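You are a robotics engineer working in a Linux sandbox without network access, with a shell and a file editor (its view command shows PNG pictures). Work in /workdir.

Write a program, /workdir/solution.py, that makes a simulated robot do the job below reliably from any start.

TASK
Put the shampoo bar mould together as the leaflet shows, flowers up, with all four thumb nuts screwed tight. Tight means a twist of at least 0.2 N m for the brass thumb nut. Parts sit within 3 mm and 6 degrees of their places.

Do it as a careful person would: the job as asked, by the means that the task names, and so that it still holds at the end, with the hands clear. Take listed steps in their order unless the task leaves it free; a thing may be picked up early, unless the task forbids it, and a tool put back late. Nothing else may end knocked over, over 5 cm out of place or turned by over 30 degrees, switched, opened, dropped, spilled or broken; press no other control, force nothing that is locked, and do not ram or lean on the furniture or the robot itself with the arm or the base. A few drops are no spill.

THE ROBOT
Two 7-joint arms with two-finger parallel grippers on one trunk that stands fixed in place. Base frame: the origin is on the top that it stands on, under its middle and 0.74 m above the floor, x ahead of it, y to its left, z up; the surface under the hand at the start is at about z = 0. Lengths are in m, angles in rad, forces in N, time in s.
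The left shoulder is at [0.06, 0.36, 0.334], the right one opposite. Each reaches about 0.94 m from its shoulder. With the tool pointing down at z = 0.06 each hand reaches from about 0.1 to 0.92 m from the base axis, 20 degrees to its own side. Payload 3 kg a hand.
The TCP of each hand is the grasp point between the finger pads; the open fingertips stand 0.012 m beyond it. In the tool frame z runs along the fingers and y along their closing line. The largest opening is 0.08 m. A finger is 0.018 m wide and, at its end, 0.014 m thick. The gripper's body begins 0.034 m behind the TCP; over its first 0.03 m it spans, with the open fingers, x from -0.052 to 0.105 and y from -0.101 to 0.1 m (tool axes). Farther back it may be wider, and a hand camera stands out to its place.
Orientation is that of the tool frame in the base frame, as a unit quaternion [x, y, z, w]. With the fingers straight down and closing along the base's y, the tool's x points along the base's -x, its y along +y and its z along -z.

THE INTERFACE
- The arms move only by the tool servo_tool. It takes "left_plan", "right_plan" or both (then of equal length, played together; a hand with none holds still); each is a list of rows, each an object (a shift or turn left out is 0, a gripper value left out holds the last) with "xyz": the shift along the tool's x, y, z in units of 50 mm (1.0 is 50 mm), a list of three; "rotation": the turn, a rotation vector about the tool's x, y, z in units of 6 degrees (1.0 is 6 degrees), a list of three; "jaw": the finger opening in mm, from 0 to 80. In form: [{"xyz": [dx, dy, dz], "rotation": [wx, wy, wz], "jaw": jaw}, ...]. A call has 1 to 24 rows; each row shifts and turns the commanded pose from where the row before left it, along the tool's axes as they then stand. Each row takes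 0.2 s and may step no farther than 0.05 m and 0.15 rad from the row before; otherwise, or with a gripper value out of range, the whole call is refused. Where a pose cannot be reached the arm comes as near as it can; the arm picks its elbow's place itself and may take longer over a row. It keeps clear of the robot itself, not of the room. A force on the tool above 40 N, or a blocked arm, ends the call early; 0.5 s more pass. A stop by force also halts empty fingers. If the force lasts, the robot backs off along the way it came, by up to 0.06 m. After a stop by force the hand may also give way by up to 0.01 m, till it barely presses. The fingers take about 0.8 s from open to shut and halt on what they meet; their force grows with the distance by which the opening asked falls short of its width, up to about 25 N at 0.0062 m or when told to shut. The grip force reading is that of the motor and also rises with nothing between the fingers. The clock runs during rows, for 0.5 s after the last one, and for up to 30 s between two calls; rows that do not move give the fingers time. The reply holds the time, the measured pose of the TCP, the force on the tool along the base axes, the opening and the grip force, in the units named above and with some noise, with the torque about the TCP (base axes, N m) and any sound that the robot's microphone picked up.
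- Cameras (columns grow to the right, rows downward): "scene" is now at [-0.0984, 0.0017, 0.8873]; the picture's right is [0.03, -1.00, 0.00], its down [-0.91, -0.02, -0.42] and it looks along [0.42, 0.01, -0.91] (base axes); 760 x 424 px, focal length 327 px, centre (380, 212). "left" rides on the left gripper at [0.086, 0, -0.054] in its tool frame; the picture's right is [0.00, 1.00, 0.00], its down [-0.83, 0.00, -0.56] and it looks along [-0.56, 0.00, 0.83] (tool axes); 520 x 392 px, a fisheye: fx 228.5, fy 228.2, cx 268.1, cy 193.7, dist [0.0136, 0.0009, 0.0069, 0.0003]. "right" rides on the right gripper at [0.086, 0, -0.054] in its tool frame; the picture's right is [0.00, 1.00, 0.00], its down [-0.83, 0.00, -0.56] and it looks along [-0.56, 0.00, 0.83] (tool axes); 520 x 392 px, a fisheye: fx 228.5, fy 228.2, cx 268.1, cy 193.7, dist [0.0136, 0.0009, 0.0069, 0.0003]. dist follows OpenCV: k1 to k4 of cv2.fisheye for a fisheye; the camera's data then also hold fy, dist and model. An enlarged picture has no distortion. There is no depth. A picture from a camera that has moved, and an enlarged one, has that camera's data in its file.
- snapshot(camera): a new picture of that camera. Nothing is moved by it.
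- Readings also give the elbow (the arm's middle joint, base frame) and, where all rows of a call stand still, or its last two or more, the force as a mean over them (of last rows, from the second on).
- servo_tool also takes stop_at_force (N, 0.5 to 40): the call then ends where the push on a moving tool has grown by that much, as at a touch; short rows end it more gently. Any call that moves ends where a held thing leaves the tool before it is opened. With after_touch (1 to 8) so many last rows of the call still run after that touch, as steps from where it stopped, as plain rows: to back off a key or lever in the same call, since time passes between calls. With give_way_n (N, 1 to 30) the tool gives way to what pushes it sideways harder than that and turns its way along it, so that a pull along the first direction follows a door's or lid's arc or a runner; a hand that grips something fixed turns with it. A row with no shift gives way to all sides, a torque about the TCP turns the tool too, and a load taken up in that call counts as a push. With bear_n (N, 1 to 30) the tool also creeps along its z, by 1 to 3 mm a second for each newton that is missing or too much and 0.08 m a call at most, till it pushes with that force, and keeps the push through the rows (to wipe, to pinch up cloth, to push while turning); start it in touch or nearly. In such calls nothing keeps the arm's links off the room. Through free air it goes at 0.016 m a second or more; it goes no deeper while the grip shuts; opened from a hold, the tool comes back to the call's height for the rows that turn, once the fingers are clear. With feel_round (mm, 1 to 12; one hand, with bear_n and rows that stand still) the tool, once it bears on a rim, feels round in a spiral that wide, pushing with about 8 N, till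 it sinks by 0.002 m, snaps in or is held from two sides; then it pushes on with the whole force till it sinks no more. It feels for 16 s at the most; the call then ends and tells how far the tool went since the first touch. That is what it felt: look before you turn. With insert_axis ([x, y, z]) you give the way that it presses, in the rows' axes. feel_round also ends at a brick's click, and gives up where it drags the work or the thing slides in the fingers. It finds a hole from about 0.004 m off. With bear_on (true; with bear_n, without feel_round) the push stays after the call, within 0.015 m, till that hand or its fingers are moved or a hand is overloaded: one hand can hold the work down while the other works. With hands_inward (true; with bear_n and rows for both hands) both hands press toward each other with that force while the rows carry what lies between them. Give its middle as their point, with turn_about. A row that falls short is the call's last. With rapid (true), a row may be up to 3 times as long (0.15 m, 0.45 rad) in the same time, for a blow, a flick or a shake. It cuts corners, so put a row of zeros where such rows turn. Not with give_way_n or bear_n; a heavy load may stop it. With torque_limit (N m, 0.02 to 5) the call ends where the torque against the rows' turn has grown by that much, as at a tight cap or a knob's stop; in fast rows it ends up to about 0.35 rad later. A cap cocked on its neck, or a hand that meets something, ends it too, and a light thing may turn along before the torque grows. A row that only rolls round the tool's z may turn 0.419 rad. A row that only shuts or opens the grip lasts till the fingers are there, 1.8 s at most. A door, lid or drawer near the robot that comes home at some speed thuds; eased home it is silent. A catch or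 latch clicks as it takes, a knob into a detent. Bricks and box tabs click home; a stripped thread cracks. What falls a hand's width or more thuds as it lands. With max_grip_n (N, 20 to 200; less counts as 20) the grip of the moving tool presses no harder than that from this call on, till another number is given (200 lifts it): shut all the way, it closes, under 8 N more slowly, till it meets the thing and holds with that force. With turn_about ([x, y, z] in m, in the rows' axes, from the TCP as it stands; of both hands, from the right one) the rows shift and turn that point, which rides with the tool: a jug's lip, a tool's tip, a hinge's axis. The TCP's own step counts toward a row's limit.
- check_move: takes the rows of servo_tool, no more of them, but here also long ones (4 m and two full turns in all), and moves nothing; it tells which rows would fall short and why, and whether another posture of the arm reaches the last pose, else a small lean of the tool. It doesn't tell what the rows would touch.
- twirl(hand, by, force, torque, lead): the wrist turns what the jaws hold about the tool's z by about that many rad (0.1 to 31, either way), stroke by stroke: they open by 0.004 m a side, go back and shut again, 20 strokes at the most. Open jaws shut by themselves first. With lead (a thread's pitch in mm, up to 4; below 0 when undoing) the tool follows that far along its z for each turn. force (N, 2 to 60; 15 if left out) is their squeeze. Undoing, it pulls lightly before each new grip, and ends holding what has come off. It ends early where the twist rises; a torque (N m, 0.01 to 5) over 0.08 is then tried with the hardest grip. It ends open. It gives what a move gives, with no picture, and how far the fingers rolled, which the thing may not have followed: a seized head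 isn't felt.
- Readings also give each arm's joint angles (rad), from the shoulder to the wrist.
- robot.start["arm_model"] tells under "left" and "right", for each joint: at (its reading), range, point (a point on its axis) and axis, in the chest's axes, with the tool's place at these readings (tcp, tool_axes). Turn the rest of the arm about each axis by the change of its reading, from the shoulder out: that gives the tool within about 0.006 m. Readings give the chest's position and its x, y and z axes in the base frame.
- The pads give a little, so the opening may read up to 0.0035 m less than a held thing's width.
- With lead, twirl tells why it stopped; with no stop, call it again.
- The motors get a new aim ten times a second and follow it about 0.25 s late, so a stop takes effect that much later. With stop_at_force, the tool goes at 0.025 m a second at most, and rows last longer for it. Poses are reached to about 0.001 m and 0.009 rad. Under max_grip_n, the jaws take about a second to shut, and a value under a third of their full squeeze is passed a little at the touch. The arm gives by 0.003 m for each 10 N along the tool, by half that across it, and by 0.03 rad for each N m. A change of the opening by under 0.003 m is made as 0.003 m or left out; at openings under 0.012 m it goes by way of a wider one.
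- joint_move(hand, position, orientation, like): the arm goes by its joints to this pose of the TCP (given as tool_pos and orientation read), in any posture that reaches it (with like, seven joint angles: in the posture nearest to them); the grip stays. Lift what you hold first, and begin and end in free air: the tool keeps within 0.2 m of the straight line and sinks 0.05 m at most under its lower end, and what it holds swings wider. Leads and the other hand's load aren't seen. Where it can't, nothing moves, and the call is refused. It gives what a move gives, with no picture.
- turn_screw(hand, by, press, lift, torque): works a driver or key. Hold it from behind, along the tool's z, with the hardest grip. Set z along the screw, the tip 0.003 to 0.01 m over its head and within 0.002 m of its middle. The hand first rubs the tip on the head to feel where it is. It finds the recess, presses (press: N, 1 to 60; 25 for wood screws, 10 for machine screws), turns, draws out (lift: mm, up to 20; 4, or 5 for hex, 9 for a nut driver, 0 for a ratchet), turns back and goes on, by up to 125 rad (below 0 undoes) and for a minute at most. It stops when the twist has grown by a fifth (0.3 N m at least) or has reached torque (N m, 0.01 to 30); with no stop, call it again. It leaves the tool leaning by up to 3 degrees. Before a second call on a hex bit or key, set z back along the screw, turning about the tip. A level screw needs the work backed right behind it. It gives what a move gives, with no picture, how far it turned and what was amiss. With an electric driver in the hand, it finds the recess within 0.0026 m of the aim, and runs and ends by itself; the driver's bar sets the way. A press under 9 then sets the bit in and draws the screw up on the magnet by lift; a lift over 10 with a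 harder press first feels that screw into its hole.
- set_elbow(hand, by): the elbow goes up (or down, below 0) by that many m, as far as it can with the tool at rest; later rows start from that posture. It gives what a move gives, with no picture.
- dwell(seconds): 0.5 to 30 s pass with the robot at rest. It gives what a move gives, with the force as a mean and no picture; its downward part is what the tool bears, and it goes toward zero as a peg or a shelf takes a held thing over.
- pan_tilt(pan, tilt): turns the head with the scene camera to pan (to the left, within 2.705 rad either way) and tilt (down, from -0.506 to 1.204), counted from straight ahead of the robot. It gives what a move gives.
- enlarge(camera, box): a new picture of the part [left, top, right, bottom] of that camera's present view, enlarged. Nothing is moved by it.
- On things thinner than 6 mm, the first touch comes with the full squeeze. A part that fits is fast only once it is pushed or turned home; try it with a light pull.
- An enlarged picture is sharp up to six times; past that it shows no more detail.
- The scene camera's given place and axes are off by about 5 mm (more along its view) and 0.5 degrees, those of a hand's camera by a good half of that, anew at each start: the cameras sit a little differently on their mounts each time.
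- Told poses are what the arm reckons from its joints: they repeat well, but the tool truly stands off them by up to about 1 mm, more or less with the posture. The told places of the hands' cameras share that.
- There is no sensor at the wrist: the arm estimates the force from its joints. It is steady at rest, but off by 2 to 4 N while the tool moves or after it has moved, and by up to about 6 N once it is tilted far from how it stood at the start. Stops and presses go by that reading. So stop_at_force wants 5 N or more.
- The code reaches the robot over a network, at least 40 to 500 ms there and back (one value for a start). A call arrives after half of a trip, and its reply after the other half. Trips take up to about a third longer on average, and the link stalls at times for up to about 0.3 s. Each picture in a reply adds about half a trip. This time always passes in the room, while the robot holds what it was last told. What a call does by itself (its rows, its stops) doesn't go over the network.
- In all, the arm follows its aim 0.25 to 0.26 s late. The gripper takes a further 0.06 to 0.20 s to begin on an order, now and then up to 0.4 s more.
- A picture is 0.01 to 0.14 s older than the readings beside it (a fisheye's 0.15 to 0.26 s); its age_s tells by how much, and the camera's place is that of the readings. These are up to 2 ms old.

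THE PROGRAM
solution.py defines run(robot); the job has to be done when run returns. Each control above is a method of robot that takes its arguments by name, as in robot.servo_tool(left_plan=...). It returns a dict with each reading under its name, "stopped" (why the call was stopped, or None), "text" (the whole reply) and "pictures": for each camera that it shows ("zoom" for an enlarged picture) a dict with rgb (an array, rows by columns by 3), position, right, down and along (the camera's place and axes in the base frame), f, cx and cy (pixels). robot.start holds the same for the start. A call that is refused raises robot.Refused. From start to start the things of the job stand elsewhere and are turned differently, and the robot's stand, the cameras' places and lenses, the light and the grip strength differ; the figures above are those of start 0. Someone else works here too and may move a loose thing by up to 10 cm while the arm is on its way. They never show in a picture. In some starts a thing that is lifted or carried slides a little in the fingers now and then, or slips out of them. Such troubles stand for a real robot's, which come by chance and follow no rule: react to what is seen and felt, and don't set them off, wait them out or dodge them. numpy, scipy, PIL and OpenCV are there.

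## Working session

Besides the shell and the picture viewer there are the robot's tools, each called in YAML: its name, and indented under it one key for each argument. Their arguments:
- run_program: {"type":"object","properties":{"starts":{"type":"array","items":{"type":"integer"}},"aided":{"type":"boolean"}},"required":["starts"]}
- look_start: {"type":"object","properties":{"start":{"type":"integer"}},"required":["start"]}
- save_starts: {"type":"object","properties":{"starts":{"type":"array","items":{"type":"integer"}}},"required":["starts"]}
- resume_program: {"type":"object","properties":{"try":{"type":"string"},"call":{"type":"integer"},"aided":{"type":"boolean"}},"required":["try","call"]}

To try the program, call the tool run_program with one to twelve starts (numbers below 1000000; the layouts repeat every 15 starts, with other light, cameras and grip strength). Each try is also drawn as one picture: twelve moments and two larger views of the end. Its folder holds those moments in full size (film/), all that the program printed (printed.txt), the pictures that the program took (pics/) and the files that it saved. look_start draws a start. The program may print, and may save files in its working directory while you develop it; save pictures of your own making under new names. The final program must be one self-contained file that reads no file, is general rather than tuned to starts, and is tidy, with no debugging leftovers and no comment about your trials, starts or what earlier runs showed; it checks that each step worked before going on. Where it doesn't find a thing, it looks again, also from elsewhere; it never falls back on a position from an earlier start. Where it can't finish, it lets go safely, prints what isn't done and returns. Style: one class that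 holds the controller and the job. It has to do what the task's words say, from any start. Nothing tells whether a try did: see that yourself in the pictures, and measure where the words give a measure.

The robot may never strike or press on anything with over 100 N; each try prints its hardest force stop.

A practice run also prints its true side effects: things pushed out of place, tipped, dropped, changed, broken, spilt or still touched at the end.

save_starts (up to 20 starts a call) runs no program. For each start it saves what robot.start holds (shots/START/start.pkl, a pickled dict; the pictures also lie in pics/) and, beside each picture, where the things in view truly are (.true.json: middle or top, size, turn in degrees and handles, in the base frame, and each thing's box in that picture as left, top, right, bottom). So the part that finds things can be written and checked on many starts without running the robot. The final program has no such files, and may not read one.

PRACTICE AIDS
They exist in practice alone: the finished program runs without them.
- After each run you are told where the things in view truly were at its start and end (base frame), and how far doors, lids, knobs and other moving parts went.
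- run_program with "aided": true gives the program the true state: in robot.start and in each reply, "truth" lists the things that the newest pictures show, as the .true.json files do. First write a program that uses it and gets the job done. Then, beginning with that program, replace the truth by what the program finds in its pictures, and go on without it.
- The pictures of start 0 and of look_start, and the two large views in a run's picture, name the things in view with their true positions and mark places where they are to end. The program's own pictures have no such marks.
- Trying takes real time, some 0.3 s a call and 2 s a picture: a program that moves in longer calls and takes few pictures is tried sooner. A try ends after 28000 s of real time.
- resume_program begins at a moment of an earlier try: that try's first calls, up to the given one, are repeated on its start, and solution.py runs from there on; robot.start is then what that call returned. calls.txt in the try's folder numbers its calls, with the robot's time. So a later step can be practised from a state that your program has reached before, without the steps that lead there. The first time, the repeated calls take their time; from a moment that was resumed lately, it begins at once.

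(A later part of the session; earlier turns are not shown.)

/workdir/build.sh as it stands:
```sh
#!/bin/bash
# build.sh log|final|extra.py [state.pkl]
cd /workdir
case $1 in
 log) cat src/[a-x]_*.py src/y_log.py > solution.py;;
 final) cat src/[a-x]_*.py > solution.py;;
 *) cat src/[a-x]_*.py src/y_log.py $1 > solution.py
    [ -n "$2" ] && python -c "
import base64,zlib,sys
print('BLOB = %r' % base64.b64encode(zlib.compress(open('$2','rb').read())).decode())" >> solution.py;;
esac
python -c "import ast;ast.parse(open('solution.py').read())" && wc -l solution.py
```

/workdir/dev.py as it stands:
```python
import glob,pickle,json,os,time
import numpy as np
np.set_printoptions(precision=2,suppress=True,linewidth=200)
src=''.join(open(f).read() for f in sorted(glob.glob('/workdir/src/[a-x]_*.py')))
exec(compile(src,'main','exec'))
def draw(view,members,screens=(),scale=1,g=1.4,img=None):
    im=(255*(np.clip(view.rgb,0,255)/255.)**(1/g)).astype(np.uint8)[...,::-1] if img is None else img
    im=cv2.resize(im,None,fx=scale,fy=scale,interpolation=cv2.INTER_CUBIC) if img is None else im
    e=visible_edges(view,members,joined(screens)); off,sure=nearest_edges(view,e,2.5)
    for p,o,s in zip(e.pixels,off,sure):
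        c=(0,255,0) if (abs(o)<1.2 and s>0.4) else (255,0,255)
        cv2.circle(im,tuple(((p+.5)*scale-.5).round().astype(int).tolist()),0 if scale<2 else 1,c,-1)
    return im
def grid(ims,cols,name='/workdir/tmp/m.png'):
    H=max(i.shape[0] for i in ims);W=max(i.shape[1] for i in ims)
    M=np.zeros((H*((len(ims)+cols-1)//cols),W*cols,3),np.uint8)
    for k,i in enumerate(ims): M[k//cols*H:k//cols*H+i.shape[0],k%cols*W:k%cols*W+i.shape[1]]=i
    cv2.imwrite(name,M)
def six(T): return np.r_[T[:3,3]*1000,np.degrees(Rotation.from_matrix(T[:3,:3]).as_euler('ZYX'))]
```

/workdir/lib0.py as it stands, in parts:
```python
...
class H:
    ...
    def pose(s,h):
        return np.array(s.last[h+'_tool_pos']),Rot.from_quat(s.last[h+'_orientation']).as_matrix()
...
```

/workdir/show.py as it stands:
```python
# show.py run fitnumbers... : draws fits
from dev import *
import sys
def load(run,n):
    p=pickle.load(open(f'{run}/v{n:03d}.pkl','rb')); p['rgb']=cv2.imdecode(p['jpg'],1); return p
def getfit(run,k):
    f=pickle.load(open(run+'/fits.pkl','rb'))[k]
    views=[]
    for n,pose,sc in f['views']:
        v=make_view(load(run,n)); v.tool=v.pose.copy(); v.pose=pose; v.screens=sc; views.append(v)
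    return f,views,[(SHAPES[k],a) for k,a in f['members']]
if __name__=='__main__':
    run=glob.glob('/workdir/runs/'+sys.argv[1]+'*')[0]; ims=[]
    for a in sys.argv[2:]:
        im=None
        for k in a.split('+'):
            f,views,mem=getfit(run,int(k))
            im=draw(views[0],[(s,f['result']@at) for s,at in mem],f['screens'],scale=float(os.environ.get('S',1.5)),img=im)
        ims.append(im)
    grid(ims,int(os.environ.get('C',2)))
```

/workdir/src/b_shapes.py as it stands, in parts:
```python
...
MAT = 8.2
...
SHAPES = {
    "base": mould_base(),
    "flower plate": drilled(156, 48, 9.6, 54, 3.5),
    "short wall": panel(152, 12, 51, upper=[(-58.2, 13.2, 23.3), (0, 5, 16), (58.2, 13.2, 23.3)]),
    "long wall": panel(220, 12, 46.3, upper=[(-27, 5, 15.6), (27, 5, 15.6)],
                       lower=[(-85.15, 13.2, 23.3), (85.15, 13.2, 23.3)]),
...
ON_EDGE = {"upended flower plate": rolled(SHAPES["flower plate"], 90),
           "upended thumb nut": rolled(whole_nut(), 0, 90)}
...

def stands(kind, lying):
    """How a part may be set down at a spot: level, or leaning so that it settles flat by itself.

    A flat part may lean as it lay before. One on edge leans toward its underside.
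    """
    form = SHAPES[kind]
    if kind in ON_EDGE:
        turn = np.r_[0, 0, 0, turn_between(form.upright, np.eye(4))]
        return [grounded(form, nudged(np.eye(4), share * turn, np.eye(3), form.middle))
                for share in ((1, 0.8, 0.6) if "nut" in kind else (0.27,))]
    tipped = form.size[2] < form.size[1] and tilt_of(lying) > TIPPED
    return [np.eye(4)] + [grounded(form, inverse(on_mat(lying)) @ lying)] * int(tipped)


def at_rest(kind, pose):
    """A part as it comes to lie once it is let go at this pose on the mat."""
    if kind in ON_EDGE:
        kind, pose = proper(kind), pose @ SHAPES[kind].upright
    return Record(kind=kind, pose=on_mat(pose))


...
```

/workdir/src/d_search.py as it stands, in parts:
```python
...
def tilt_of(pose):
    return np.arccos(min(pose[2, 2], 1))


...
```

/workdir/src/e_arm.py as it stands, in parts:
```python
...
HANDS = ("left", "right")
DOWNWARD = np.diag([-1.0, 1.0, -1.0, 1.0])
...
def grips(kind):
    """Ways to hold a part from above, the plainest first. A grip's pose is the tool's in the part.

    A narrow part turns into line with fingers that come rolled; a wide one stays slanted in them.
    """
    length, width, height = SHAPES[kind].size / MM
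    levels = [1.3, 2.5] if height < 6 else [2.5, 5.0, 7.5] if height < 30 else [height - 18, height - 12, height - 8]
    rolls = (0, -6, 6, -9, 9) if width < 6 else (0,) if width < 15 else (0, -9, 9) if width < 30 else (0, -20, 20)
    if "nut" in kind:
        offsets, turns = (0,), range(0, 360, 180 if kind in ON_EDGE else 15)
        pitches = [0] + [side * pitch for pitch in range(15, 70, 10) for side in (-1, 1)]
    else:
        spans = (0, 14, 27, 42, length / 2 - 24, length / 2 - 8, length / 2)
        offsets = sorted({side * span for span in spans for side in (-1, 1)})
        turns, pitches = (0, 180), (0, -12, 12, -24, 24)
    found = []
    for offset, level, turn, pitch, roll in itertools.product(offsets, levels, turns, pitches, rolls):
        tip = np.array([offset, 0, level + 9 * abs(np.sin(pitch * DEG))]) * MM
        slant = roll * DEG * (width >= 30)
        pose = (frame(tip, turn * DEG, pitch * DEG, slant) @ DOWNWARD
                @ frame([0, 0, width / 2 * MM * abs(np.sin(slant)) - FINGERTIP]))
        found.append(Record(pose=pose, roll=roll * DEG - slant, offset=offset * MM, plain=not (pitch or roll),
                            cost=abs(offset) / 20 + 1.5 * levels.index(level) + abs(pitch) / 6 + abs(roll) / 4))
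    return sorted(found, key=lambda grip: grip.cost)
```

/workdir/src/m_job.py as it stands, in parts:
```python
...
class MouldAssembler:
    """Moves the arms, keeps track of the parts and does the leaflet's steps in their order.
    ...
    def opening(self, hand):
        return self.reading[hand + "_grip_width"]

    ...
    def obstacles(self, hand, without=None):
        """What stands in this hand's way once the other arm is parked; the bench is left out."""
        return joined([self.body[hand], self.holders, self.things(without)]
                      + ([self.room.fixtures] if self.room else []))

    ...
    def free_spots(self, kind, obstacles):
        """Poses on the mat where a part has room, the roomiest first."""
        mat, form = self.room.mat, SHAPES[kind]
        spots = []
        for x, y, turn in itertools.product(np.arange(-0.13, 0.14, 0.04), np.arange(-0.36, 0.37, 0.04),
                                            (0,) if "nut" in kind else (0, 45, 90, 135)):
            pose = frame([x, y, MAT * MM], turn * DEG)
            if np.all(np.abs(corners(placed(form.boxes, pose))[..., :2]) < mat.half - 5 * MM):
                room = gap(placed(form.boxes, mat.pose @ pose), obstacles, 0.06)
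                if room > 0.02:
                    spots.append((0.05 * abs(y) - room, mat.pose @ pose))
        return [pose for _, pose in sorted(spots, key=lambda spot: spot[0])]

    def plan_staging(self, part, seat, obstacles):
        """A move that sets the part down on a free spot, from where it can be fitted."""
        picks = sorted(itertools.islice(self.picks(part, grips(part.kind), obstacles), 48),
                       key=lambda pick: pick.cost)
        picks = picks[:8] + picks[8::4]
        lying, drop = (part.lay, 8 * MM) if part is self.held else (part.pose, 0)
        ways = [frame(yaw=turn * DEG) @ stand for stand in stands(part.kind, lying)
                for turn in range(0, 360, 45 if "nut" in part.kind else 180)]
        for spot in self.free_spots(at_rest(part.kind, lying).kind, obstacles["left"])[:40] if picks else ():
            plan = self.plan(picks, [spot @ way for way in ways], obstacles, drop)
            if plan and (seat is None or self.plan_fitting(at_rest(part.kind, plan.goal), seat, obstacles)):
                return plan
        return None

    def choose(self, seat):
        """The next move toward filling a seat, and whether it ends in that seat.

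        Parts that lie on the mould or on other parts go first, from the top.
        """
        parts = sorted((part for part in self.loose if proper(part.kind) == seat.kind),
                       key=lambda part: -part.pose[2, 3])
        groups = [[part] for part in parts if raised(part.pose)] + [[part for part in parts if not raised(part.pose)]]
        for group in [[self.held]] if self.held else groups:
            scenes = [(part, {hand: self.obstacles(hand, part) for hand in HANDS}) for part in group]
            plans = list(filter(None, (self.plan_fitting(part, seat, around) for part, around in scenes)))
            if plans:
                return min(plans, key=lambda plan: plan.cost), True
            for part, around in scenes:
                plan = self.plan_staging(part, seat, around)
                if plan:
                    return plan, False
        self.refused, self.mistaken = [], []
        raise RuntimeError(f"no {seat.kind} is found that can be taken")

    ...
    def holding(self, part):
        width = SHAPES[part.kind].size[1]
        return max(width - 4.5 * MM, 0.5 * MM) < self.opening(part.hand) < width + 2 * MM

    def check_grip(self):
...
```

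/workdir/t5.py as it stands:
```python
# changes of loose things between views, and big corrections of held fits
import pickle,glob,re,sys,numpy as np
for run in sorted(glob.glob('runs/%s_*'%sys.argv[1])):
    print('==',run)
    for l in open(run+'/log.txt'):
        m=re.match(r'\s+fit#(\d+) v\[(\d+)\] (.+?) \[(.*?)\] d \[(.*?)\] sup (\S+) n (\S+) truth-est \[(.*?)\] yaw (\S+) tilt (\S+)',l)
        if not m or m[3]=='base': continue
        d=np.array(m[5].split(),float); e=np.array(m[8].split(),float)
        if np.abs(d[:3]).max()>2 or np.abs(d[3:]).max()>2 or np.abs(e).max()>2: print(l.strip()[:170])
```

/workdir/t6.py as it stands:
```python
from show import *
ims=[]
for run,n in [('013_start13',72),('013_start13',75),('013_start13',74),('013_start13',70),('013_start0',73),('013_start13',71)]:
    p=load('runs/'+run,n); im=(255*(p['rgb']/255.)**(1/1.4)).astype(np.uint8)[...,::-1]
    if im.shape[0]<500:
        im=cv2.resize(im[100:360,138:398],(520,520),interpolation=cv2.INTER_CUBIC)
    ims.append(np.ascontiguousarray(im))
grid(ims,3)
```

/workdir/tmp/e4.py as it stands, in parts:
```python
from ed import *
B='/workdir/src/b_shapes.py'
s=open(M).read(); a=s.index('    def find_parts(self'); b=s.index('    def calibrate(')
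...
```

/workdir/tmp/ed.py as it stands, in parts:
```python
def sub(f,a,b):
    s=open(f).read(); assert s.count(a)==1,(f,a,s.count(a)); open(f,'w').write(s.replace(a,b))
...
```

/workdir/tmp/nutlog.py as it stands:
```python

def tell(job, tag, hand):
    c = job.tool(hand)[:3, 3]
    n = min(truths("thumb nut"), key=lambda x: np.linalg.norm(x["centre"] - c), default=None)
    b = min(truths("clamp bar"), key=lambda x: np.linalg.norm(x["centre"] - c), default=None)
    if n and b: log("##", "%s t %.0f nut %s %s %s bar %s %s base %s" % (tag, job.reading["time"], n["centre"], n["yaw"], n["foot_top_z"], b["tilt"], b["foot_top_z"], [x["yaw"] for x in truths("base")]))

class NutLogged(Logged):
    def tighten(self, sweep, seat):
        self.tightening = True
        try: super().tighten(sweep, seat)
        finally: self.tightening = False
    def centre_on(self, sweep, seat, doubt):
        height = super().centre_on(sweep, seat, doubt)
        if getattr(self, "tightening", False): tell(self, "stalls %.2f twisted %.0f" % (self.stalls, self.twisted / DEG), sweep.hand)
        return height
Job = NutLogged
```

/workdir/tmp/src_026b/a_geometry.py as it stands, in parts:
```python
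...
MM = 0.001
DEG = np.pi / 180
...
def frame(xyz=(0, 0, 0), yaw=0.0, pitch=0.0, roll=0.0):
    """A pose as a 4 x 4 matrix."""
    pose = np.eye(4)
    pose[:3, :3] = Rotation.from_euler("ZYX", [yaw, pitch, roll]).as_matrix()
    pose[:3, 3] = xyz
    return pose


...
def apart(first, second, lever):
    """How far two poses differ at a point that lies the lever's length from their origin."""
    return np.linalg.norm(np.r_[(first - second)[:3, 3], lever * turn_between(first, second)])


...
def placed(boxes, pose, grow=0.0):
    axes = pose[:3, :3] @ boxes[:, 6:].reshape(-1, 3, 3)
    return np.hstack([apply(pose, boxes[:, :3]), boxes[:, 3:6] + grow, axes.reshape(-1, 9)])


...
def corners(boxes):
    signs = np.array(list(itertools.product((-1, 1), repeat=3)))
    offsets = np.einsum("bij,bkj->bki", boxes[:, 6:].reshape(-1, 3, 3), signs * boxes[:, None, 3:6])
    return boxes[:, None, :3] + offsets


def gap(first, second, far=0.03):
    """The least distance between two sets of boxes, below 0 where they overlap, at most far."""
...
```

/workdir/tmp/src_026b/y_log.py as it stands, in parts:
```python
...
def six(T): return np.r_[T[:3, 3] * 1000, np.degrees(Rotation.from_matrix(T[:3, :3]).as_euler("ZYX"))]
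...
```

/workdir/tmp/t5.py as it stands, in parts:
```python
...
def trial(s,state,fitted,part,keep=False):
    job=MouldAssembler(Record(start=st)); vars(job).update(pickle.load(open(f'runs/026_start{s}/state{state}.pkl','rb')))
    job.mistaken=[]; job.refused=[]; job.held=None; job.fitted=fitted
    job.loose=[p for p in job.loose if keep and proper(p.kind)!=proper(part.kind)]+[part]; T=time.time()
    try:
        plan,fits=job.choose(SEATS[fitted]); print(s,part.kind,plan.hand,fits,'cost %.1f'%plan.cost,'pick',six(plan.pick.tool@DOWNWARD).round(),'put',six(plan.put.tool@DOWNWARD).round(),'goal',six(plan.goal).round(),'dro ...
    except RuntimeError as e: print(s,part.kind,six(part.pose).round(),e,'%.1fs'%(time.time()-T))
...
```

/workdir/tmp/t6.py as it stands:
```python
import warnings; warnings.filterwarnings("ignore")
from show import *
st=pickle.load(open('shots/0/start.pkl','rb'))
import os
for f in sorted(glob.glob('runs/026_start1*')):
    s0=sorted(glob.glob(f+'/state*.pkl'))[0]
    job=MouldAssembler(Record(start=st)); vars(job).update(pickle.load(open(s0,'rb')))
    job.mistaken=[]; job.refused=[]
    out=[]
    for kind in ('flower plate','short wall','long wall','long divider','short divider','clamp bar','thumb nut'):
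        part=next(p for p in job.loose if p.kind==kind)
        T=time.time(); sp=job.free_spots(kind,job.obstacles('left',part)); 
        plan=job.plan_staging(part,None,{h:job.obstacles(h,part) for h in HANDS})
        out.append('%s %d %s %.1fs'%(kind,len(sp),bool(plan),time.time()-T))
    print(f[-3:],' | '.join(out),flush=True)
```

```bash
cd /workdir; export PYTHONPATH=$PYTHONPATH:.:tmp OMP_NUM_THREADS=1; cat > tmp/t7.py <<'E'
import warnings; warnings.filterwarnings("ignore")
from show import *
import collections
st=pickle.load(open('shots/0/start.pkl','rb'))
job=MouldAssembler(Record(start=st)); vars(job).update(pickle.load(open('runs/026_start177/state457.pkl','rb')))
job.mistaken=[]; job.refused=[]; job.held=None; job.fitted=14
for a in (-129,-38,51,142,0,90,180,-90):
    part=Record(kind='upended thumb nut',pose=frame([.058,-.159,0],a*DEG)); job.loose=[part]
    picks=list(job.picks(part,grips(part.kind),{h:job.obstacles(h,part) for h in HANDS}))
    print(a,len(picks),sorted({(p.hand[0],*six(p.grip.pose@DOWNWARD)[3:5].round().tolist()) for p in picks}))
E
python tmp/t7.py; grep -v "fit#" runs/029_start177/log.txt | cut -c1-200 | tail -30
```

```text
-129 21 [('l', 180.0, 35.0), ('r', 0.0, -25.0), ('r', 180.0, 25.0), ('r', 180.0, 35.0), ('r', 180.0, 45.0), ('r', 180.0, 55.0)]
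-38 0 []
51 21 [('l', 0.0, 35.0), ('r', 0.0, 25.0), ('r', 0.0, 35.0), ('r', 0.0, 45.0), ('r', 0.0, 55.0), ('r', 180.0, -25.0)]
142 0 []
0 23 [('l', 0.0, 25.0), ('l', 0.0, 35.0), ('l', 0.0, 45.0), ('l', 0.0, 55.0), ('l', 180.0, -25.0), ('r', 0.0, 35.0), ('r', 0.0, 45.0), ('r', 0.0, 55.0), ('r', 180.0, 35.0), ('r', 180.0, 45.0), ('r', 180.0, 55.0)]
90 2 [('r', 0.0, 25.0)]
180 23 [('l', 0.0, -25.0), ('l', 180.0, 25.0), ('l', 180.0, 35.0), ('l', 180.0, 45.0), ('l', 180.0, 55.0), ('r', 0.0, 35.0), ('r', 0.0, 45.0), ('r', 0.0, 55.0), ('r', 180.0, 35.0), ('r', 180.0, 45.0), ('r', 180.0, 55.0)]
-90 2 [('r', 180.0, 25.0)]
SURVEY missing []
      upended thumb nut [  60.2 -160.8    0.  -128.9   -0.1   11.7] truth-est [-1.3  1.2  0.2] yaw -89.1 tilt 90
DONE recover  fitted 14 call 5 t 836 real 18 s
MISHAP no thumb nut is found that can be taken [([0.254, 0.208, 0.093], -35.0, 0), ([0.406, 0.21, 0.093], -142.0, 0), ([0.057, -0.158, 0.012], 142.0, 90), ([0.257, 0.008, 0.095], 63.0, 0)]
SURVEY missing []
      thumb nut [  55.6 -161.3    0.     0.    -0.     0. ] truth-est [1.4 3.3 5. ] yaw -38.0 tilt 90
TAKE thumb nut [  55.6 -161.3    0.     0.    -0.     0. ] right grip [ 3.6  3.6 17.2 45.  25.  -0. ] roll 0 cost 14.6 open 40/40 drop 0.0 goal [236.8 308.8   8.2   0.3   0.    0. ]
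  11 859.8s joint r [118.8 -97.7 209.6  45.1  24.9   0.1] w 33.9 F [1.2 0.8 0.6] T [0.27, -0.02, -0.11]  
  12 861.6s servo r [  77.7 -140.5   71.8   45.1   25.     0.1] w 47.7 F [0.2 0.  0.5] T [0.13, -0.01, 0.05]  
LIE upended thumb nut [  58.2 -159.     0.  -130.4    0.    -0. ] truth-est [-1.2  1.  -0. ] yaw -87.6 tilt 90
MISHAP no thumb nut is found that can be taken [([0.254, 0.208, 0.093], -35.0, 0), ([0.406, 0.21, 0.093], -142.0, 0), ([0.057, -0.158, 0.012], 142.0, 90), ([0.257, 0.008, 0.095], 63.0, 0)]
  14 866.7s servo r [119.2 -98.1 210.3  45.1  24.8   0.2] w 47.7 F [-0.3 -0.7 -0.5] T [0.24, -0.25, -0.21]  
  15 869.9s joint r [ 533.2 -387.3  598.4    2.5    4.6    8.8] w 47.7 F [1.1 0.3 0.9] T [0.07, 0.05, 0.07]  
SURVEY missing []
      upended thumb nut [  58.2 -159.     0.  -130.4    0.    -0. ] truth-est [-1.2  1.  -0. ] yaw -87.6 tilt 90
MISHAP no thumb nut is found that can be taken [([0.254, 0.208, 0.093], -35.0, 0), ([0.406, 0.21, 0.093], -142.0, 0), ([0.057, -0.158, 0.012], 142.0, 90), ([0.257, 0.008, 0.095], 63.0, 0)]
SURVEY missing []
      upended thumb nut [  58.2 -159.     0.  -130.4    0.    -0. ] truth-est [-1.2  1.  -0. ] yaw -87.6 tilt 90
MISHAP no thumb nut is found that can be taken [([0.254, 0.208, 0.093], -35.0, 0), ([0.406, 0.21, 0.093], -142.0, 0), ([0.057, -0.158, 0.012], 142.0, 90), ([0.257, 0.008, 0.095], 63.0, 0)]
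SURVEY missing []
      upended thumb nut [  58.2 -159.     0.  -130.4    0.    -0. ] truth-est [-1.2  1.  -0. ] yaw -87.6 tilt 90
MISHAP no thumb nut is found that can be taken [([0.254, 0.208, 0.093], -35.0, 0), ([0.406, 0.21, 0.093], -142.0, 0), ([0.057, -0.158, 0.012], 142.0, 90), ([0.257, 0.008, 0.095], 63.0, 0)]
SURVEY missing []
      upended thumb nut [  58.2 -159.     0.  -130.4    0.    -0. ] truth-est [-1.2  1.  -0. ] yaw -87.6 tilt 90
MISHAP no thumb nut is found that can be taken [([0.254, 0.208, 0.093], -35.0, 0), ([0.406, 0.21, 0.093], -142.0, 0), ([0.057, -0.158, 0.012], 142.0, 90), ([0.257, 0.008, 0.095], 63.0, 0)]
DONE fill thumb nut fitted 14 call 35 t 870 real 286 s
```

```bash
cd /workdir; export PYTHONPATH=$PYTHONPATH:.:tmp OMP_NUM_THREADS=1; cat tmp/ed.py; cp -r src tmp/src_029; cat > tmp/e1.py <<'E'
from ed import *
B='/workdir/src/b_shapes.py'; A='/workdir/src/e_arm.py'
sub(M,'''        """Poses on the mat where a part has room, the roomiest first."""
        mat, form = self.room.mat, SHAPES[kind]
        spots = []
        for x, y, turn in itertools.product(np.arange(-0.13, 0.14, 0.04), np.arange(-0.36, 0.37, 0.04),
                                            (0,) if "nut" in kind else (0, 45, 90, 135)):
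            pose = frame([x, y, MAT * MM], turn * DEG)
            if np.all(np.abs(corners(placed(form.boxes, pose))[..., :2]) < mat.half - 5 * MM):
                room = gap(placed(form.boxes, mat.pose @ pose), obstacles, 0.06)
                if room > 0.02:
                    spots.append((0.05 * abs(y) - room, mat.pose @ pose))
        return [pose for _, pose in sorted(spots, key=lambda spot: spot[0])]
''','''        """Poses on the mat where a part has room, the roomiest first and none close to another."""
        mat, form = self.room.mat, SHAPES[kind]
        rated, spots = [], []
        for x, y, turn in itertools.product(np.arange(-0.14, 0.15, 0.02), np.arange(-0.38, 0.39, 0.02),
                                            (0,) if "nut" in kind else (0, 45, 90, 135)):
            pose = frame([x, y, MAT * MM], turn * DEG)
            if np.all(np.abs(corners(placed(form.boxes, pose))[..., :2]) < mat.half - 5 * MM):
                room = gap(placed(form.boxes, mat.pose @ pose), obstacles, 0.06)
                if room > 0.012:
                    rated.append((0.05 * abs(y) - room, mat.pose @ pose))
        for _, pose in sorted(rated, key=lambda spot: spot[0]):
            if all(apart(pose, spot, 0.05) > 0.035 for spot in spots):
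                spots.append(pose)
        return spots
''')
sub(M,'''        """A move that sets the part down on a free spot, from where it can be fitted."""''',
'''        """A move that sets the part down on a free spot, from where it can go to the seat, if one is given."""''')
sub(M,'''        ways = [frame(yaw=turn * DEG) @ stand for stand in stands(part.kind, lying)
                for turn in range(0, 360, 45 if "nut" in part.kind else 180)]
        for spot in self.free_spots(at_rest(part.kind, lying).kind, obstacles["left"])[:40] if picks else ():
''','''        ways = [frame(yaw=turn * DEG) @ stand for stand in stands(part.kind, lying, seat is None)
                for turn in range(0, 360, 45 if "nut" in part.kind else 180)]
        for spot in self.free_spots(part.kind.removeprefix("upended "), obstacles["left"])[:40] if picks else ():
''')
sub(M,'''                plan = self.plan_staging(part, seat, around)
                if plan:
''','''                plan = (self.plan_staging(part, seat, around)
                        or part.kind in ON_EDGE and self.plan_staging(part, None, around))
                if plan:
''')
sub(M,'''        width = SHAPES[part.kind].size[1]
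        return max(width - 4.5 * MM, 0.5 * MM) < self.opening(part.hand) < width + 2 * MM
''','''        size = SHAPES[part.kind].size
        return max(size[:2].min() - 4.5 * MM, 0.5 * MM) < self.opening(part.hand) < size[1] + 2 * MM
''')
sub(B,'''def stands(kind, lying):
    """How a part may be set down at a spot: level, or leaning so that it settles flat by itself.

    A flat part may lean as it lay before. One on edge leans toward its underside.
    """
    form = SHAPES[kind]
    if kind in ON_EDGE:
''','''def stands(kind, lying, as_it_is):
    """How a part may be set down at a spot: level, or leaning so that it settles flat by itself.

    A flat part may lean as it lay before. One on edge leans toward its underside, or stays as it is.
    """
    form = SHAPES[kind]
    if kind in ON_EDGE and not as_it_is:
''')
sub(B,'''    if kind in ON_EDGE:
        kind, pose = proper''','''    if kind in ON_EDGE and tilt_of(pose) > 10 * DEG:
        kind, pose = proper''')
sub(A,'range(0, 360, 180 if kind in ON_EDGE else 15)','range(0, 360, 90 if kind in ON_EDGE else 15)')
E
python tmp/e1.py; python tmp/t6.py; cat >> tmp/t5.py <<'E'
for x,y in ((.2368,.3088),(.3,-.2),(.42,-.05)):
  for a in range(0,360,45):
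    trial(177,'457',14,Record(kind='upended thumb nut',pose=frame([x,y,.0082],a*DEG)))
E
python tmp/t5.py
```

```text
def sub(f,a,b):
    s=open(f).read(); assert s.count(a)==1,(f,a,s.count(a)); open(f,'w').write(s.replace(a,b))
M='/workdir/src/m_job.py'
165 flower plate 4 True 0.9s | short wall 22 True 1.3s | long wall 12 True 1.1s | long divider 28 True 2.2s | short divider 41 True 1.4s | clamp bar 19 True 1.1s | thumb nut 50 True 1.6s
166 flower plate 5 True 0.9s | short wall 21 True 1.2s | long wall 11 True 1.1s | long divider 29 True 1.5s | short divider 42 True 1.3s | clamp bar 18 True 1.1s | thumb nut 49 True 1.4s
167 flower plate 1 True 0.9s | short wall 23 True 1.4s | long wall 10 True 1.3s | long divider 24 True 1.4s | short divider 36 True 1.3s | clamp bar 15 True 1.0s | thumb nut 34 True 1.0s
168 flower plate 2 False 0.8s | short wall 20 True 1.3s | long wall 11 True 1.1s | long divider 28 True 1.9s | short divider 49 True 1.4s | clamp bar 19 True 1.1s | thumb nut 50 True 1.3s
169 flower plate 2 True 0.9s | short wall 20 True 1.4s | long wall 12 True 1.1s | long divider 22 True 1.4s | short divider 35 True 1.3s | clamp bar 18 True 1.0s | thumb nut 48 True 2.5s
170 flower plate 7 True 0.9s | short wall 22 True 1.2s | long wall 12 True 1.1s | long divider 24 True 1.3s | short divider 39 True 1.3s | clamp bar 20 True 1.1s | thumb nut 45 True 1.0s
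171 flower plate 8 True 0.9s | short wall 19 True 1.3s | long wall 11 True 1.1s | long divider 26 True 1.4s | short divider 43 True 1.3s | clamp bar 16 True 1.0s | thumb nut 48 True 1.4s
172 flower plate 5 True 0.9s | short wall 26 True 1.3s | long wall 13 True 1.1s | long divider 28 True 1.4s | short divider 44 True 1.3s | clamp bar 26 True 1.1s | thumb nut 51 True 1.5s
173 flower plate 1 True 0.9s | short wall 21 True 1.2s | long wall 13 True 1.2s | long divider 23 True 1.3s | short divider 38 True 1.3s | clamp bar 12 True 1.2s | thumb nut 38 True 1.3s
175 flower plate 1 True 0.9s | short wall 17 True 1.2s | long wall 11 True 1.2s | long divider 18 True 1.4s | short divider 30 True 1.3s | clamp bar 13 True 1.7s | thumb nut 38 True 1.3s
177 flower plate 1 True 0.8s | short wall 17 True 1.6s | long wall 9 True 1.1s | long divider 18 True 1.6s | short divider 29 True 1.2s | clamp bar 8 True 0.9s | thumb nut 32 True 0.9s
178 flower plate 1 True 0.9s | short wall 11 True 1.4s | long wall 6 True 1.2s | long divider 13 True 1.5s | short divider 22 True 1.2s | clamp bar 15 True 1.6s | thumb nut 37 True 1.1s
172 upended flower plate right False cost 4.2 pick [425.  83.  70.  17.   0.   0.] put [384. -57.  48. 135.   0. -24.] goal [435. -83.  10. 135.   0. -24.] drop 0.0 4.1s
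177 upended thumb nut right False cost 20.6 pick [  64. -151.   22.   51.   55.   -0.] put [236. -98.  30. -45.  55.  -0.] goal [229. -91.   8. 135.   0.   0.] drop 0.0 6.9s
177 upended thumb nut right False cost 12.1 pick [  61. -155.   17. -128.  -25.    0.] put [272. -95.  25. 135. -25.   0.] goal [ 269.  -91.    8. -135.    0.    0.] drop 0.0 7.1s
177 upended thumb nut right False cost 18.0 pick [  63. -152.   20.   51.   45.    9.] put [230. -92.  29. 135.  -9.  -0.] goal [222. -84.  11. 135. -54.   0.] drop 0.0 3.5s
177 upended thumb nut right False cost 12.1 pick [  61. -155.   17. -128.  -25.   -0.] put [272. -95.  25. 135. -25.  -0.] goal [269. -91.   8.  45.   0.   0.] drop 0.0 7.7s
177 upended thumb nut left False cost 15.2 pick [  66. -159.   20.    0.   45.   -9.] put [229. -93.  29.  90.  -9.   0.] goal [229. -81.  11.  90. -54.  -0.] drop 0.0 2.6s
177 upended thumb nut right False cost 17.0 pick [  58. -154.   22.   90.   25.    9.] put [273. -95.  28. 135. -29.   0.] goal [262. -84.  11. 135. -54.   0.] drop 0.0 2.5s
177 upended thumb nut right False cost 16.5 pick [  48. -159.   19.  180.   55.    0.] put [229. -91.  30.  45.   1.  -0.] goal [236. -84.  11.  45. -54.   0.] drop 0.0 3.0s
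177 upended thumb nut left False cost 15.4 pick [  66. -159.   20.    0.   45.   -9.] put [235. -97.  28. -45.  45.  -0.] goal [ 229.  -91.    8. -135.    0.    0.] drop 0.0 6.2s
177 upended thumb nut left False cost 12.0 pick [248. 310.  28.  17.  45.  -9.] put [229. -93.  29.  90.  -9.   0.] goal [229. -81.  11.  90. -54.  -0.] drop 0.0 1.6s
173 thumb nut right False cost 12.6 pick [ 204. -378.   21.    0.   40.    0.] put [ 230. -193.   29.  -45.   40.    0.] goal [ 227. -190.   10.  -45.  -15.   -0.] drop 0.0 2.9s
173 thumb nut left False cost 13.1 pick [ 200. -378.   23.  180.  -28.    0.] put [ 228. -191.   30.  135.  -28.   -0.] goal [ 227. -190.   11.  -45.  -27.   -0.] drop 0.0 3.0s
166 thumb nut left True cost 3.1 pick [ 97. -19.  14. 165.   0.   0.] put [371.  19. 102.  -9.   0.  -0.] goal [ 371.   19.   87. -174.   -0.    0.] drop 0.0 0.5s
177 upended thumb nut left False cost 12.7 pick [237. 319.  27.  90.  55.   0.] put [236. -98.  27. -45.  55.   0.] goal [ 229.  -91.    8. -135.    0.    0.] drop 0.0 3.0s
177 upended thumb nut left False cost 7.3 pick [242. 314.  26.  45.  35.   0.] put [229. -92.  26.  90. -19.   0.] goal [229. -81.  11.  90. -54.  -0.] drop 0.0 2.0s
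177 upended thumb nut left False cost 12.5 pick [237. 319.  27.  90.  55.  -0.] put [229. -95.  28.  90. -17.  -0.] goal [229. -80.  13.  90. -72.  -0.] drop 0.0 1.6s
177 upended thumb nut left False cost 7.3 pick [242. 314.  26.  45.  35.   0.] put [229. -98.  26. -90.  35.   0.] goal [229. -91.   8.   0.   0.   0.] drop 0.0 4.9s
177 upended thumb nut left False cost 12.7 pick [237. 319.  27.  90.  55.   0.] put [236. -98.  27. -45.  55.   0.] goal [229. -91.   8.  45.   0.   0.] drop 0.0 3.0s
177 upended thumb nut left False cost 7.3 pick [242. 314.  26.  45.  35.   0.] put [229. -98.  26. -90.  35.  -0.] goal [229. -91.   8.  90.   0.   0.] drop 0.0 4.8s
177 upended thumb nut left False cost 12.7 pick [237. 319.  27.  90.  55.   0.] put [236. -98.  27. -45.  55.  -0.] goal [229. -91.   8. 135.   0.   0.] drop 0.0 3.0s
177 upended thumb nut left False cost 7.3 pick [242. 314.  26.  45.  35.   0.] put [229. -98.  26. -90.  35.   0.] goal [ 229.  -91.    8. -180.    0.    0.] drop 0.0 4.8s
177 upended thumb nut right False cost 7.8 pick [ 305. -200.   25.    0.   25.    0.] put [270. -92.  25. 135. -29.   0.] goal [262. -84.  11. 135. -54.   0.] drop 0.0 1.7s
177 upended thumb nut left False cost 4.8 pick [ 302. -198.   27. -135.  -15.    0.] put [231. -94.  24. -45.  39.  -0.] goal [222. -84.  11. 135. -54.   0.] drop 0.0 1.7s
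177 upended thumb nut left False cost 4.6 pick [ 300. -197.   27.  -90.  -15.    0.] put [231. -94.  24. -45.  39.  -0.] goal [222. -84.  11. 135. -54.   0.] drop 0.0 1.7s
177 upended thumb nut left False cost 1.5 pick [ 300. -200.   23.  135.    0.    0.] put [229. -91.  23.  90.   0.   0.] goal [229. -91.   8.  90.   0.   0.] drop 0.0 5.0s
177 upended thumb nut left False cost 1.5 pick [ 300. -200.   23.  180.    0.    0.] put [229. -91.  23.  90.   0.   0.] goal [229. -91.   8.  90.   0.   0.] drop 0.0 5.1s
177 upended thumb nut left False cost 1.5 pick [ 300. -200.   23.  135.    0.    0.] put [229. -91.  23.  90.   0.   0.] goal [ 229.  -91.    8. -180.    0.    0.] drop 0.0 5.2s
177 upended thumb nut left False cost 5.9 pick [ 300. -205.   25.   90.  -25.   -0.] put [229. -92.  25. -90.  29.   0.] goal [229. -81.  11.  90. -54.  -0.] drop 0.0 1.7s
177 upended thumb nut left False cost 4.4 pick [ 302. -202.   27.  135.  -15.    0.] put [231. -94.  24. -45.  39.  -0.] goal [222. -84.  11. 135. -54.   0.] drop 0.0 1.7s
177 upended thumb nut left False cost 12.4 pick [427. -50.  28.   0.  35.   0.] put [229. -94.  28.  90. -19.   0.] goal [229. -81.  11.  90. -54.  -0.] drop 0.0 1.7s
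177 upended thumb nut left False cost 4.2 pick [422. -52.  25. 135. -15.   0.] put [229. -94.  25.  90. -15.   0.] goal [229. -91.   8.   0.   0.   0.] drop 0.0 5.1s
177 upended thumb nut left False cost 5.5 pick [420. -55.  25. -90.  25.   0.] put [229. -96.  25. -90.  25.   0.] goal [229. -91.   8.  90.   0.   0.] drop 0.0 5.6s
177 upended thumb nut left False cost 4.2 pick [422. -52.  25. 135. -15.   0.] put [229. -94.  25.  90. -15.   0.] goal [229. -91.   8.  90.   0.   0.] drop 0.0 5.4s
177 upended thumb nut left False cost 5.5 pick [420. -55.  25. -90.  25.   0.] put [229. -96.  25. -90.  25.  -0.] goal [ 229.  -91.    8. -180.    0.    0.] drop 0.0 5.2s
177 upended thumb nut left False cost 4.2 pick [422. -52.  25. 135. -15.   0.] put [229. -94.  25.  90. -15.   0.] goal [ 229.  -91.    8. -180.    0.    0.] drop 0.0 5.1s
177 upended thumb nut left False cost 5.5 pick [420. -55.  25. -90.  25.   0.] put [229. -92.  25.  90. -29.   0.] goal [229. -81.  11.  90. -54.  -0.] drop 0.0 1.7s
177 upended thumb nut left False cost 4.4 pick [424. -54.  25. -45.  25.   0.] put [229. -92.  25.  90. -29.   0.] goal [229. -81.  11.  90. -54.  -0.] drop 0.0 1.7s
```

```bash
cd /workdir; export PYTHONPATH=$PYTHONPATH:.:tmp OMP_NUM_THREADS=1; cat > tmp/e1.py <<'E'
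from ed import *
sub(M,'grips(part.kind), obstacles), 48),','grips(part.kind), obstacles), 320),')
E
python tmp/e1.py; python tmp/t5.py | cut -c1-170;  python tmp/t6.py
```

```text
172 upended flower plate right False cost 4.0 pick [448.  90.  70.  17.   0.   0.] put [367. -40.  48. 135.   0. -24.] goal [435. -83.  10. 135.   0. -24.] drop 0.0 6.0s
177 upended thumb nut right False cost 20.6 pick [  64. -151.   22.   51.   55.   -0.] put [236. -98.  30. -45.  55.  -0.] goal [229. -91.   8. 135.   0.   0.] drop 0.0 6
177 upended thumb nut right False cost 12.1 pick [  61. -155.   17. -128.  -25.    0.] put [272. -95.  25. 135. -25.   0.] goal [ 269.  -91.    8. -135.    0.    0.] drop
177 upended thumb nut right False cost 18.0 pick [  63. -152.   20.   51.   45.    9.] put [230. -92.  29. 135.  -9.  -0.] goal [222. -84.  11. 135. -54.   0.] drop 0.0 3
177 upended thumb nut right False cost 12.1 pick [  61. -155.   17. -128.  -25.   -0.] put [272. -95.  25. 135. -25.  -0.] goal [269. -91.   8.  45.   0.   0.] drop 0.0 6
177 upended thumb nut left False cost 15.2 pick [  66. -159.   20.    0.   45.   -9.] put [229. -93.  29.  90.  -9.   0.] goal [229. -81.  11.  90. -54.  -0.] drop 0.0 2.
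177 upended thumb nut right False cost 17.0 pick [  58. -154.   22.   90.   25.    9.] put [273. -95.  28. 135. -29.   0.] goal [262. -84.  11. 135. -54.   0.] drop 0.0 2
177 upended thumb nut right False cost 16.5 pick [  48. -159.   19.  180.   55.    0.] put [229. -91.  30.  45.   1.  -0.] goal [236. -84.  11.  45. -54.   0.] drop 0.0 2
177 upended thumb nut left False cost 15.4 pick [  66. -159.   20.    0.   45.   -9.] put [235. -97.  28. -45.  45.  -0.] goal [ 229.  -91.    8. -135.    0.    0.] drop 
177 upended thumb nut left False cost 12.0 pick [248. 310.  28.  17.  45.  -9.] put [229. -93.  29.  90.  -9.   0.] goal [229. -81.  11.  90. -54.  -0.] drop 0.0 1.6s
173 thumb nut right False cost 12.6 pick [ 204. -378.   21.    0.   40.    0.] put [ 230. -193.   29.  -45.   40.    0.] goal [ 227. -190.   10.  -45.  -15.   -0.] drop 0
173 thumb nut left False cost 13.1 pick [ 200. -378.   23.  180.  -28.    0.] put [ 228. -191.   30.  135.  -28.   -0.] goal [ 227. -190.   11.  -45.  -27.   -0.] drop 0.
166 thumb nut left True cost 3.1 pick [ 97. -19.  14. 165.   0.   0.] put [371.  19. 102.  -9.   0.  -0.] goal [ 371.   19.   87. -174.   -0.    0.] drop 0.0 0.4s
177 upended thumb nut left False cost 12.7 pick [237. 319.  27.  90.  55.   0.] put [236. -98.  27. -45.  55.   0.] goal [ 229.  -91.    8. -135.    0.    0.] drop 0.0 2.
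177 upended thumb nut left False cost 7.3 pick [242. 314.  26.  45.  35.   0.] put [229. -92.  26.  90. -19.   0.] goal [229. -81.  11.  90. -54.  -0.] drop 0.0 1.7s
177 upended thumb nut left False cost 12.5 pick [237. 319.  27.  90.  55.  -0.] put [229. -95.  28.  90. -17.  -0.] goal [229. -80.  13.  90. -72.  -0.] drop 0.0 1.4s
177 upended thumb nut left False cost 7.3 pick [242. 314.  26.  45.  35.   0.] put [229. -98.  26. -90.  35.   0.] goal [229. -91.   8.   0.   0.   0.] drop 0.0 4.4s
177 upended thumb nut left False cost 12.7 pick [237. 319.  27.  90.  55.   0.] put [236. -98.  27. -45.  55.   0.] goal [229. -91.   8.  45.   0.   0.] drop 0.0 2.8s
177 upended thumb nut left False cost 7.3 pick [242. 314.  26.  45.  35.   0.] put [229. -98.  26. -90.  35.  -0.] goal [229. -91.   8.  90.   0.   0.] drop 0.0 4.5s
177 upended thumb nut left False cost 12.7 pick [237. 319.  27.  90.  55.   0.] put [236. -98.  27. -45.  55.  -0.] goal [229. -91.   8. 135.   0.   0.] drop 0.0 2.7s
177 upended thumb nut left False cost 7.3 pick [242. 314.  26.  45.  35.   0.] put [229. -98.  26. -90.  35.   0.] goal [ 229.  -91.    8. -180.    0.    0.] drop 0.0 4.3
177 upended thumb nut left False cost 7.9 pick [ 305. -200.   30.    0.   25.    0.] put [229. -96.  28.  90. -29.   0.] goal [229. -81.  11.  90. -54.  -0.] drop 0.0 3.2
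177 upended thumb nut left False cost 5.3 pick [ 304. -196.   25. -135.  -25.    0.] put [229. -92.  25. -90.  29.   0.] goal [229. -81.  11.  90. -54.  -0.] drop 0.0 3.2
177 upended thumb nut left False cost 4.6 pick [ 300. -197.   27.  -90.  -15.    0.] put [231. -94.  24. -45.  39.  -0.] goal [222. -84.  11. 135. -54.   0.] drop 0.0 3.1
177 upended thumb nut left False cost 7.8 pick [ 296. -196.   25.  -45.  -25.   -0.] put [229. -92.  25. -90.  29.   0.] goal [229. -81.  11.  90. -54.  -0.] drop 0.0 3.2
177 upended thumb nut left False cost 8.7 pick [ 295. -200.   28.  180.   25.    0.] put [229. -94.  26.  90. -29.   0.] goal [229. -81.  11.  90. -54.  -0.] drop 0.0 3.2
177 upended thumb nut left False cost 8.7 pick [ 296. -204.   25. -135.   25.    0.] put [229. -92.  25.  90. -29.   0.] goal [229. -81.  11.  90. -54.  -0.] drop 0.0 3.2
177 upended thumb nut left False cost 5.9 pick [ 300. -205.   25.  -90.   25.    0.] put [229. -92.  25.  90. -29.   0.] goal [229. -81.  11.  90. -54.  -0.] drop 0.0 3.1
177 upended thumb nut left False cost 4.4 pick [ 302. -202.   27.  135.  -15.    0.] put [231. -94.  24. -45.  39.  -0.] goal [222. -84.  11. 135. -54.   0.] drop 0.0 3.2
177 upended thumb nut left False cost 13.3 pick [427. -50.  28.  -0.  35.   9.] put [229. -94.  28.  90. -19.   0.] goal [229. -81.  11.  90. -54.  -0.] drop 0.0 1.8s
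177 upended thumb nut left False cost 4.2 pick [422. -52.  25. 135. -15.   0.] put [229. -94.  25.  90. -15.   0.] goal [229. -91.   8.   0.   0.   0.] drop 0.0 6.7s
177 upended thumb nut left False cost 5.5 pick [420. -55.  25. -90.  25.   0.] put [229. -96.  25. -90.  25.   0.] goal [229. -91.   8.  90.   0.   0.] drop 0.0 5.6s
177 upended thumb nut left False cost 4.2 pick [422. -52.  25. 135. -15.   0.] put [229. -94.  25.  90. -15.   0.] goal [229. -91.   8.  90.   0.   0.] drop 0.0 6.8s
177 upended thumb nut left False cost 5.5 pick [420. -55.  25. -90.  25.   0.] put [229. -96.  25. -90.  25.  -0.] goal [ 229.  -91.    8. -180.    0.    0.] drop 0.0 5.7
177 upended thumb nut left False cost 14.9 pick [ 414.  -56.   28. -135.   45.   -9.] put [229. -93.  29.  90.  -9.   0.] goal [229. -81.  11.  90. -54.  -0.] drop 0.0 2.
177 upended thumb nut left False cost 5.5 pick [420. -55.  25. -90.  25.   0.] put [229. -92.  25.  90. -29.   0.] goal [229. -81.  11.  90. -54.  -0.] drop 0.0 1.8s
177 upended thumb nut left False cost 4.4 pick [424. -54.  25. -45.  25.   0.] put [229. -92.  25.  90. -29.   0.] goal [229. -81.  11.  90. -54.  -0.] drop 0.0 2.0s
165 flower plate 4 True 2.8s | short wall 22 True 4.1s | long wall 12 True 2.9s | long divider 28 True 2.4s | short divider 41 True 3.0s | clamp bar 19 True 3.3s | thumb nut 50 True 3.4s
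166 flower plate 5 True 2.7s | short wall 21 True 3.8s | long wall 11 True 3.0s | long divider 29 True 3.6s | short divider 42 True 2.8s | clamp bar 18 True 3.6s | thumb nut 49 True 4.0s
167 flower plate 1 True 3.2s | short wall 23 True 3.8s | long wall 10 True 3.2s | long divider 24 True 4.0s | short divider 36 True 3.2s | clamp bar 15 True 3.6s | thumb nut 34 True 3.4s
168 flower plate 2 True 2.7s | short wall 20 True 4.1s | long wall 11 True 3.2s | long divider 28 True 3.2s | short divider 49 True 3.4s | clamp bar 19 True 3.7s | thumb nut 50 True 4.3s
169 flower plate 2 True 3.2s | short wall 20 True 4.1s | long wall 12 True 3.2s | long divider 22 True 4.5s | short divider 35 True 3.2s | clamp bar 18 True 3.7s | thumb nut 48 True 2.6s
170 flower plate 7 True 2.9s | short wall 22 True 3.5s | long wall 12 True 3.2s | long divider 24 True 4.1s | short divider 39 True 3.2s | clamp bar 20 True 3.8s | thumb nut 45 True 3.5s
171 flower plate 8 True 3.0s | short wall 19 True 4.1s | long wall 11 True 3.3s | long divider 26 True 4.0s | short divider 43 True 3.1s | clamp bar 16 True 3.4s | thumb nut 48 True 3.4s
172 flower plate 5 True 2.8s | short wall 26 True 4.1s | long wall 13 True 3.4s | long divider 28 True 4.1s | short divider 44 True 3.0s | clamp bar 26 True 3.2s | thumb nut 51 True 3.7s
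173 flower plate 1 True 3.2s | short wall 21 True 3.0s | long wall 13 True 3.1s | long divider 23 True 4.1s | short divider 38 True 3.2s | clamp bar 12 True 4.5s | thumb nut 38 True 6.1s
175 flower plate 1 True 3.0s | short wall 17 True 3.1s | long wall 11 True 3.1s | long divider 18 True 3.8s | short divider 30 True 3.1s | clamp bar 13 True 3.5s | thumb nut 38 True 4.1s
177 flower plate 1 True 3.0s | short wall 17 True 4.2s | long wall 9 True 3.2s | long divider 18 True 2.6s | short divider 29 True 3.4s | clamp bar 8 True 3.8s | thumb nut 32 True 3.3s
178 flower plate 1 True 2.9s | short wall 11 True 4.1s | long wall 6 True 3.3s | long divider 13 True 4.3s | short divider 22 True 2.9s | clamp bar 15 True 2.6s | thumb nut 37 True 3.8s
```

```bash
cd /workdir; export PYTHONPATH=$PYTHONPATH:.:tmp OMP_NUM_THREADS=1; python tmp/mk.py 026_start177,457,470,19,19,nut 026_start167,028,28,1,1,flip
```

```text
2179 solution.py
```

resume_program:
  try: "026_start177"
  call: 470
  aided: true

```text
start 177: the program ran to its end; ended at 978 s after 79 calls; force stops 0; side effects: none; picture: runs/030_start177/film.png
truly, at the start (base frame, m): mould base middle [0.333, 0.11, 0.053], turned -90.0 degrees; flower plate middle [0.428, -0.07, 0.013], turned 0.0 degrees; short wall middle [0.368, 0.372, 0.034], turned 0.0 degrees; long wall middle [0.368, 0.28, 0.031], turned 0.0 degrees; short divider middle [0.428, -0.205, 0.026], turned 0.0 degrees; clamp bar middle [0.368, 0.468, 0.014], turned 0.0 degrees; flower plate middle [0.428, -0.148, 0.013], turned 0.0 degrees; short wall middle [0.368, 0.418, 0.034], turned 0.0 degrees; long wall middle [0.368, 0.326, 0.031], turned 0.0 degrees; short divider middle [0.428, -0.252, 0.026], turned 0.0 degrees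; clamp bar middle [0.308, -0.15, 0.014], turned -90.0 degrees; long divider middle [0.493, 0.11, 0.031], turned -90.0 degrees; brass thumb nut middle [0.163, 0.019, 0.007], turned 158.0 degrees; brass thumb nut middle [0.245, -0.097, 0.015], turned -44.0 degrees; brass thumb nut middle [0.199, -0.254, 0.009], turned -53.0 degrees; brass thumb nut middle [0.273, -0.32, 0.007], turned -60.0 degrees
truly, at the end (base frame, m): mould base middle [0.332, 0.109, 0.053], turned -89.0 degrees; flower plate middle [0.305, 0.109, 0.033], turned -89.0 degrees; short wall middle [0.333, 0.024, 0.049], turned 1.0 degrees; long wall middle [0.273, 0.108, 0.051], turned 91.0 degrees; short divider middle [0.331, 0.136, 0.056], turned 1.0 degrees; clamp bar middle [0.333, 0.009, 0.081], turned -179.0 degrees; flower plate middle [0.359, 0.109, 0.033], turned -89.0 degrees; short wall middle [0.331, 0.194, 0.049], turned -179.0 degrees; long wall middle [0.39, 0.109, 0.051], turned -89.0 degrees; short divider middle [0.331, 0.082, 0.056], turned -179.0 degrees; clamp bar middle [0.331, 0.209, 0.08], turned 1.0 degrees; long divider middle [0.331, 0.109, 0.051], turned -89.0 degrees; brass thumb nut middle [0.254, 0.208, 0.093], turned -35.0 degrees; brass thumb nut middle [0.406, 0.21, 0.093], turned -142.0 degrees; brass thumb nut middle [0.409, 0.01, 0.099], turned 94.0 degrees; brass thumb nut middle [0.257, 0.008, 0.095], turned 63.0 degrees
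fit a thumb nut None
fitted 15 calls 79 views 20 time 977.5
```

resume_program:
  try: "026_start167"
  call: 28
  aided: true

```text
start 167: the program ran to its end; ended at 73 s after 19 calls; force stops 0; side effects: mo floor0 is still touched; picture: runs/031_start167/film.png
truly, at the start (base frame, m): mould base middle [0.283, 0.11, 0.053], turned -90.0 degrees; flower plate middle [0.378, -0.07, 0.013], turned 0.0 degrees; short wall middle [0.318, 0.372, 0.034], turned 0.0 degrees; long wall middle [0.318, 0.28, 0.031], turned 0.0 degrees; short divider middle [0.378, -0.205, 0.026], turned 0.0 degrees; clamp bar middle [0.318, 0.468, 0.014], turned 0.0 degrees; flower plate middle [0.378, -0.148, 0.013], turned 0.0 degrees; short wall middle [0.318, 0.418, 0.034], turned 0.0 degrees; long wall middle [0.318, 0.326, 0.031], turned 0.0 degrees; short divider middle [0.378, -0.252, 0.026], turned 0.0 degrees; clamp bar middle [0.232, -0.133, 0.014], turned -83.0 degrees; long divider middle [0.443, 0.11, 0.031], turned -90.0 degrees; brass thumb nut middle [0.117, -0.011, 0.007], turned 167.0 degrees; brass thumb nut middle [0.111, -0.101, 0.007], turned -30.0 degrees; brass thumb nut middle [0.195, -0.315, 0.007], turned 115.0 degrees; brass thumb nut middle [0.248, -0.319, 0.007], turned -174.0 degrees
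truly, at the end (base frame, m): mould base middle [0.283, 0.11, 0.053], turned -90.0 degrees; flower plate middle [0.41, 0.01, 0.329], turned 1.0 degrees; short wall middle [0.318, 0.372, 0.034], turned 0.0 degrees; long wall middle [0.318, 0.28, 0.031], turned 0.0 degrees; short divider middle [0.378, -0.205, 0.026], turned 0.0 degrees; clamp bar middle [0.318, 0.468, 0.014], turned 0.0 degrees; flower plate middle [0.378, -0.148, 0.013], turned 0.0 degrees; short wall middle [0.318, 0.418, 0.034], turned 0.0 degrees; long wall middle [0.318, 0.326, 0.031], turned 0.0 degrees; short divider middle [0.378, -0.252, 0.026], turned 0.0 degrees; clamp bar middle [0.232, -0.133, 0.014], turned -83.0 degrees; long divider middle [0.443, 0.11, 0.031], turned -90.0 degrees; brass thumb nut middle [0.117, -0.011, 0.007], turned 167.0 degrees; brass thumb nut middle [0.111, -0.101, 0.007], turned -30.0 degrees; brass thumb nut middle [0.195, -0.315, 0.007], turned 115.0 degrees; brass thumb nut middle [0.248, -0.319, 0.007], turned -174.0 degrees
Traceback (most recent call last):
  File "solution.py", line 2102, in run
    work()
    ~~~~^^
  File "solution.py", line 2169, in work
    flip(job, SEATS[job.fitted])
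    ~~~~^^^^^^^^^^^^^^^^^^^^^^^^
  File "solution.py", line 2155, in flip
    job.stage(job.plan_staging(job.held, None, {h: job.obstacles(h) for h in HANDS}))
    ~~~~~~~~~^^^^^^^^^^^^^^^^^^^^^^^^^^^^^^^^^^^^^^^^^^^^^^^^^^^^^^^^^^^^^^^^^^^^^^^^
  File "solution.py", line 1675, in stage
    hand, kind = plan.hand, self.held.kind
                 ^^^^^^^^^
AttributeError: 'NoneType' object has no attribute 'hand'

fitted 0 calls 19 views 3 time 73.2
```

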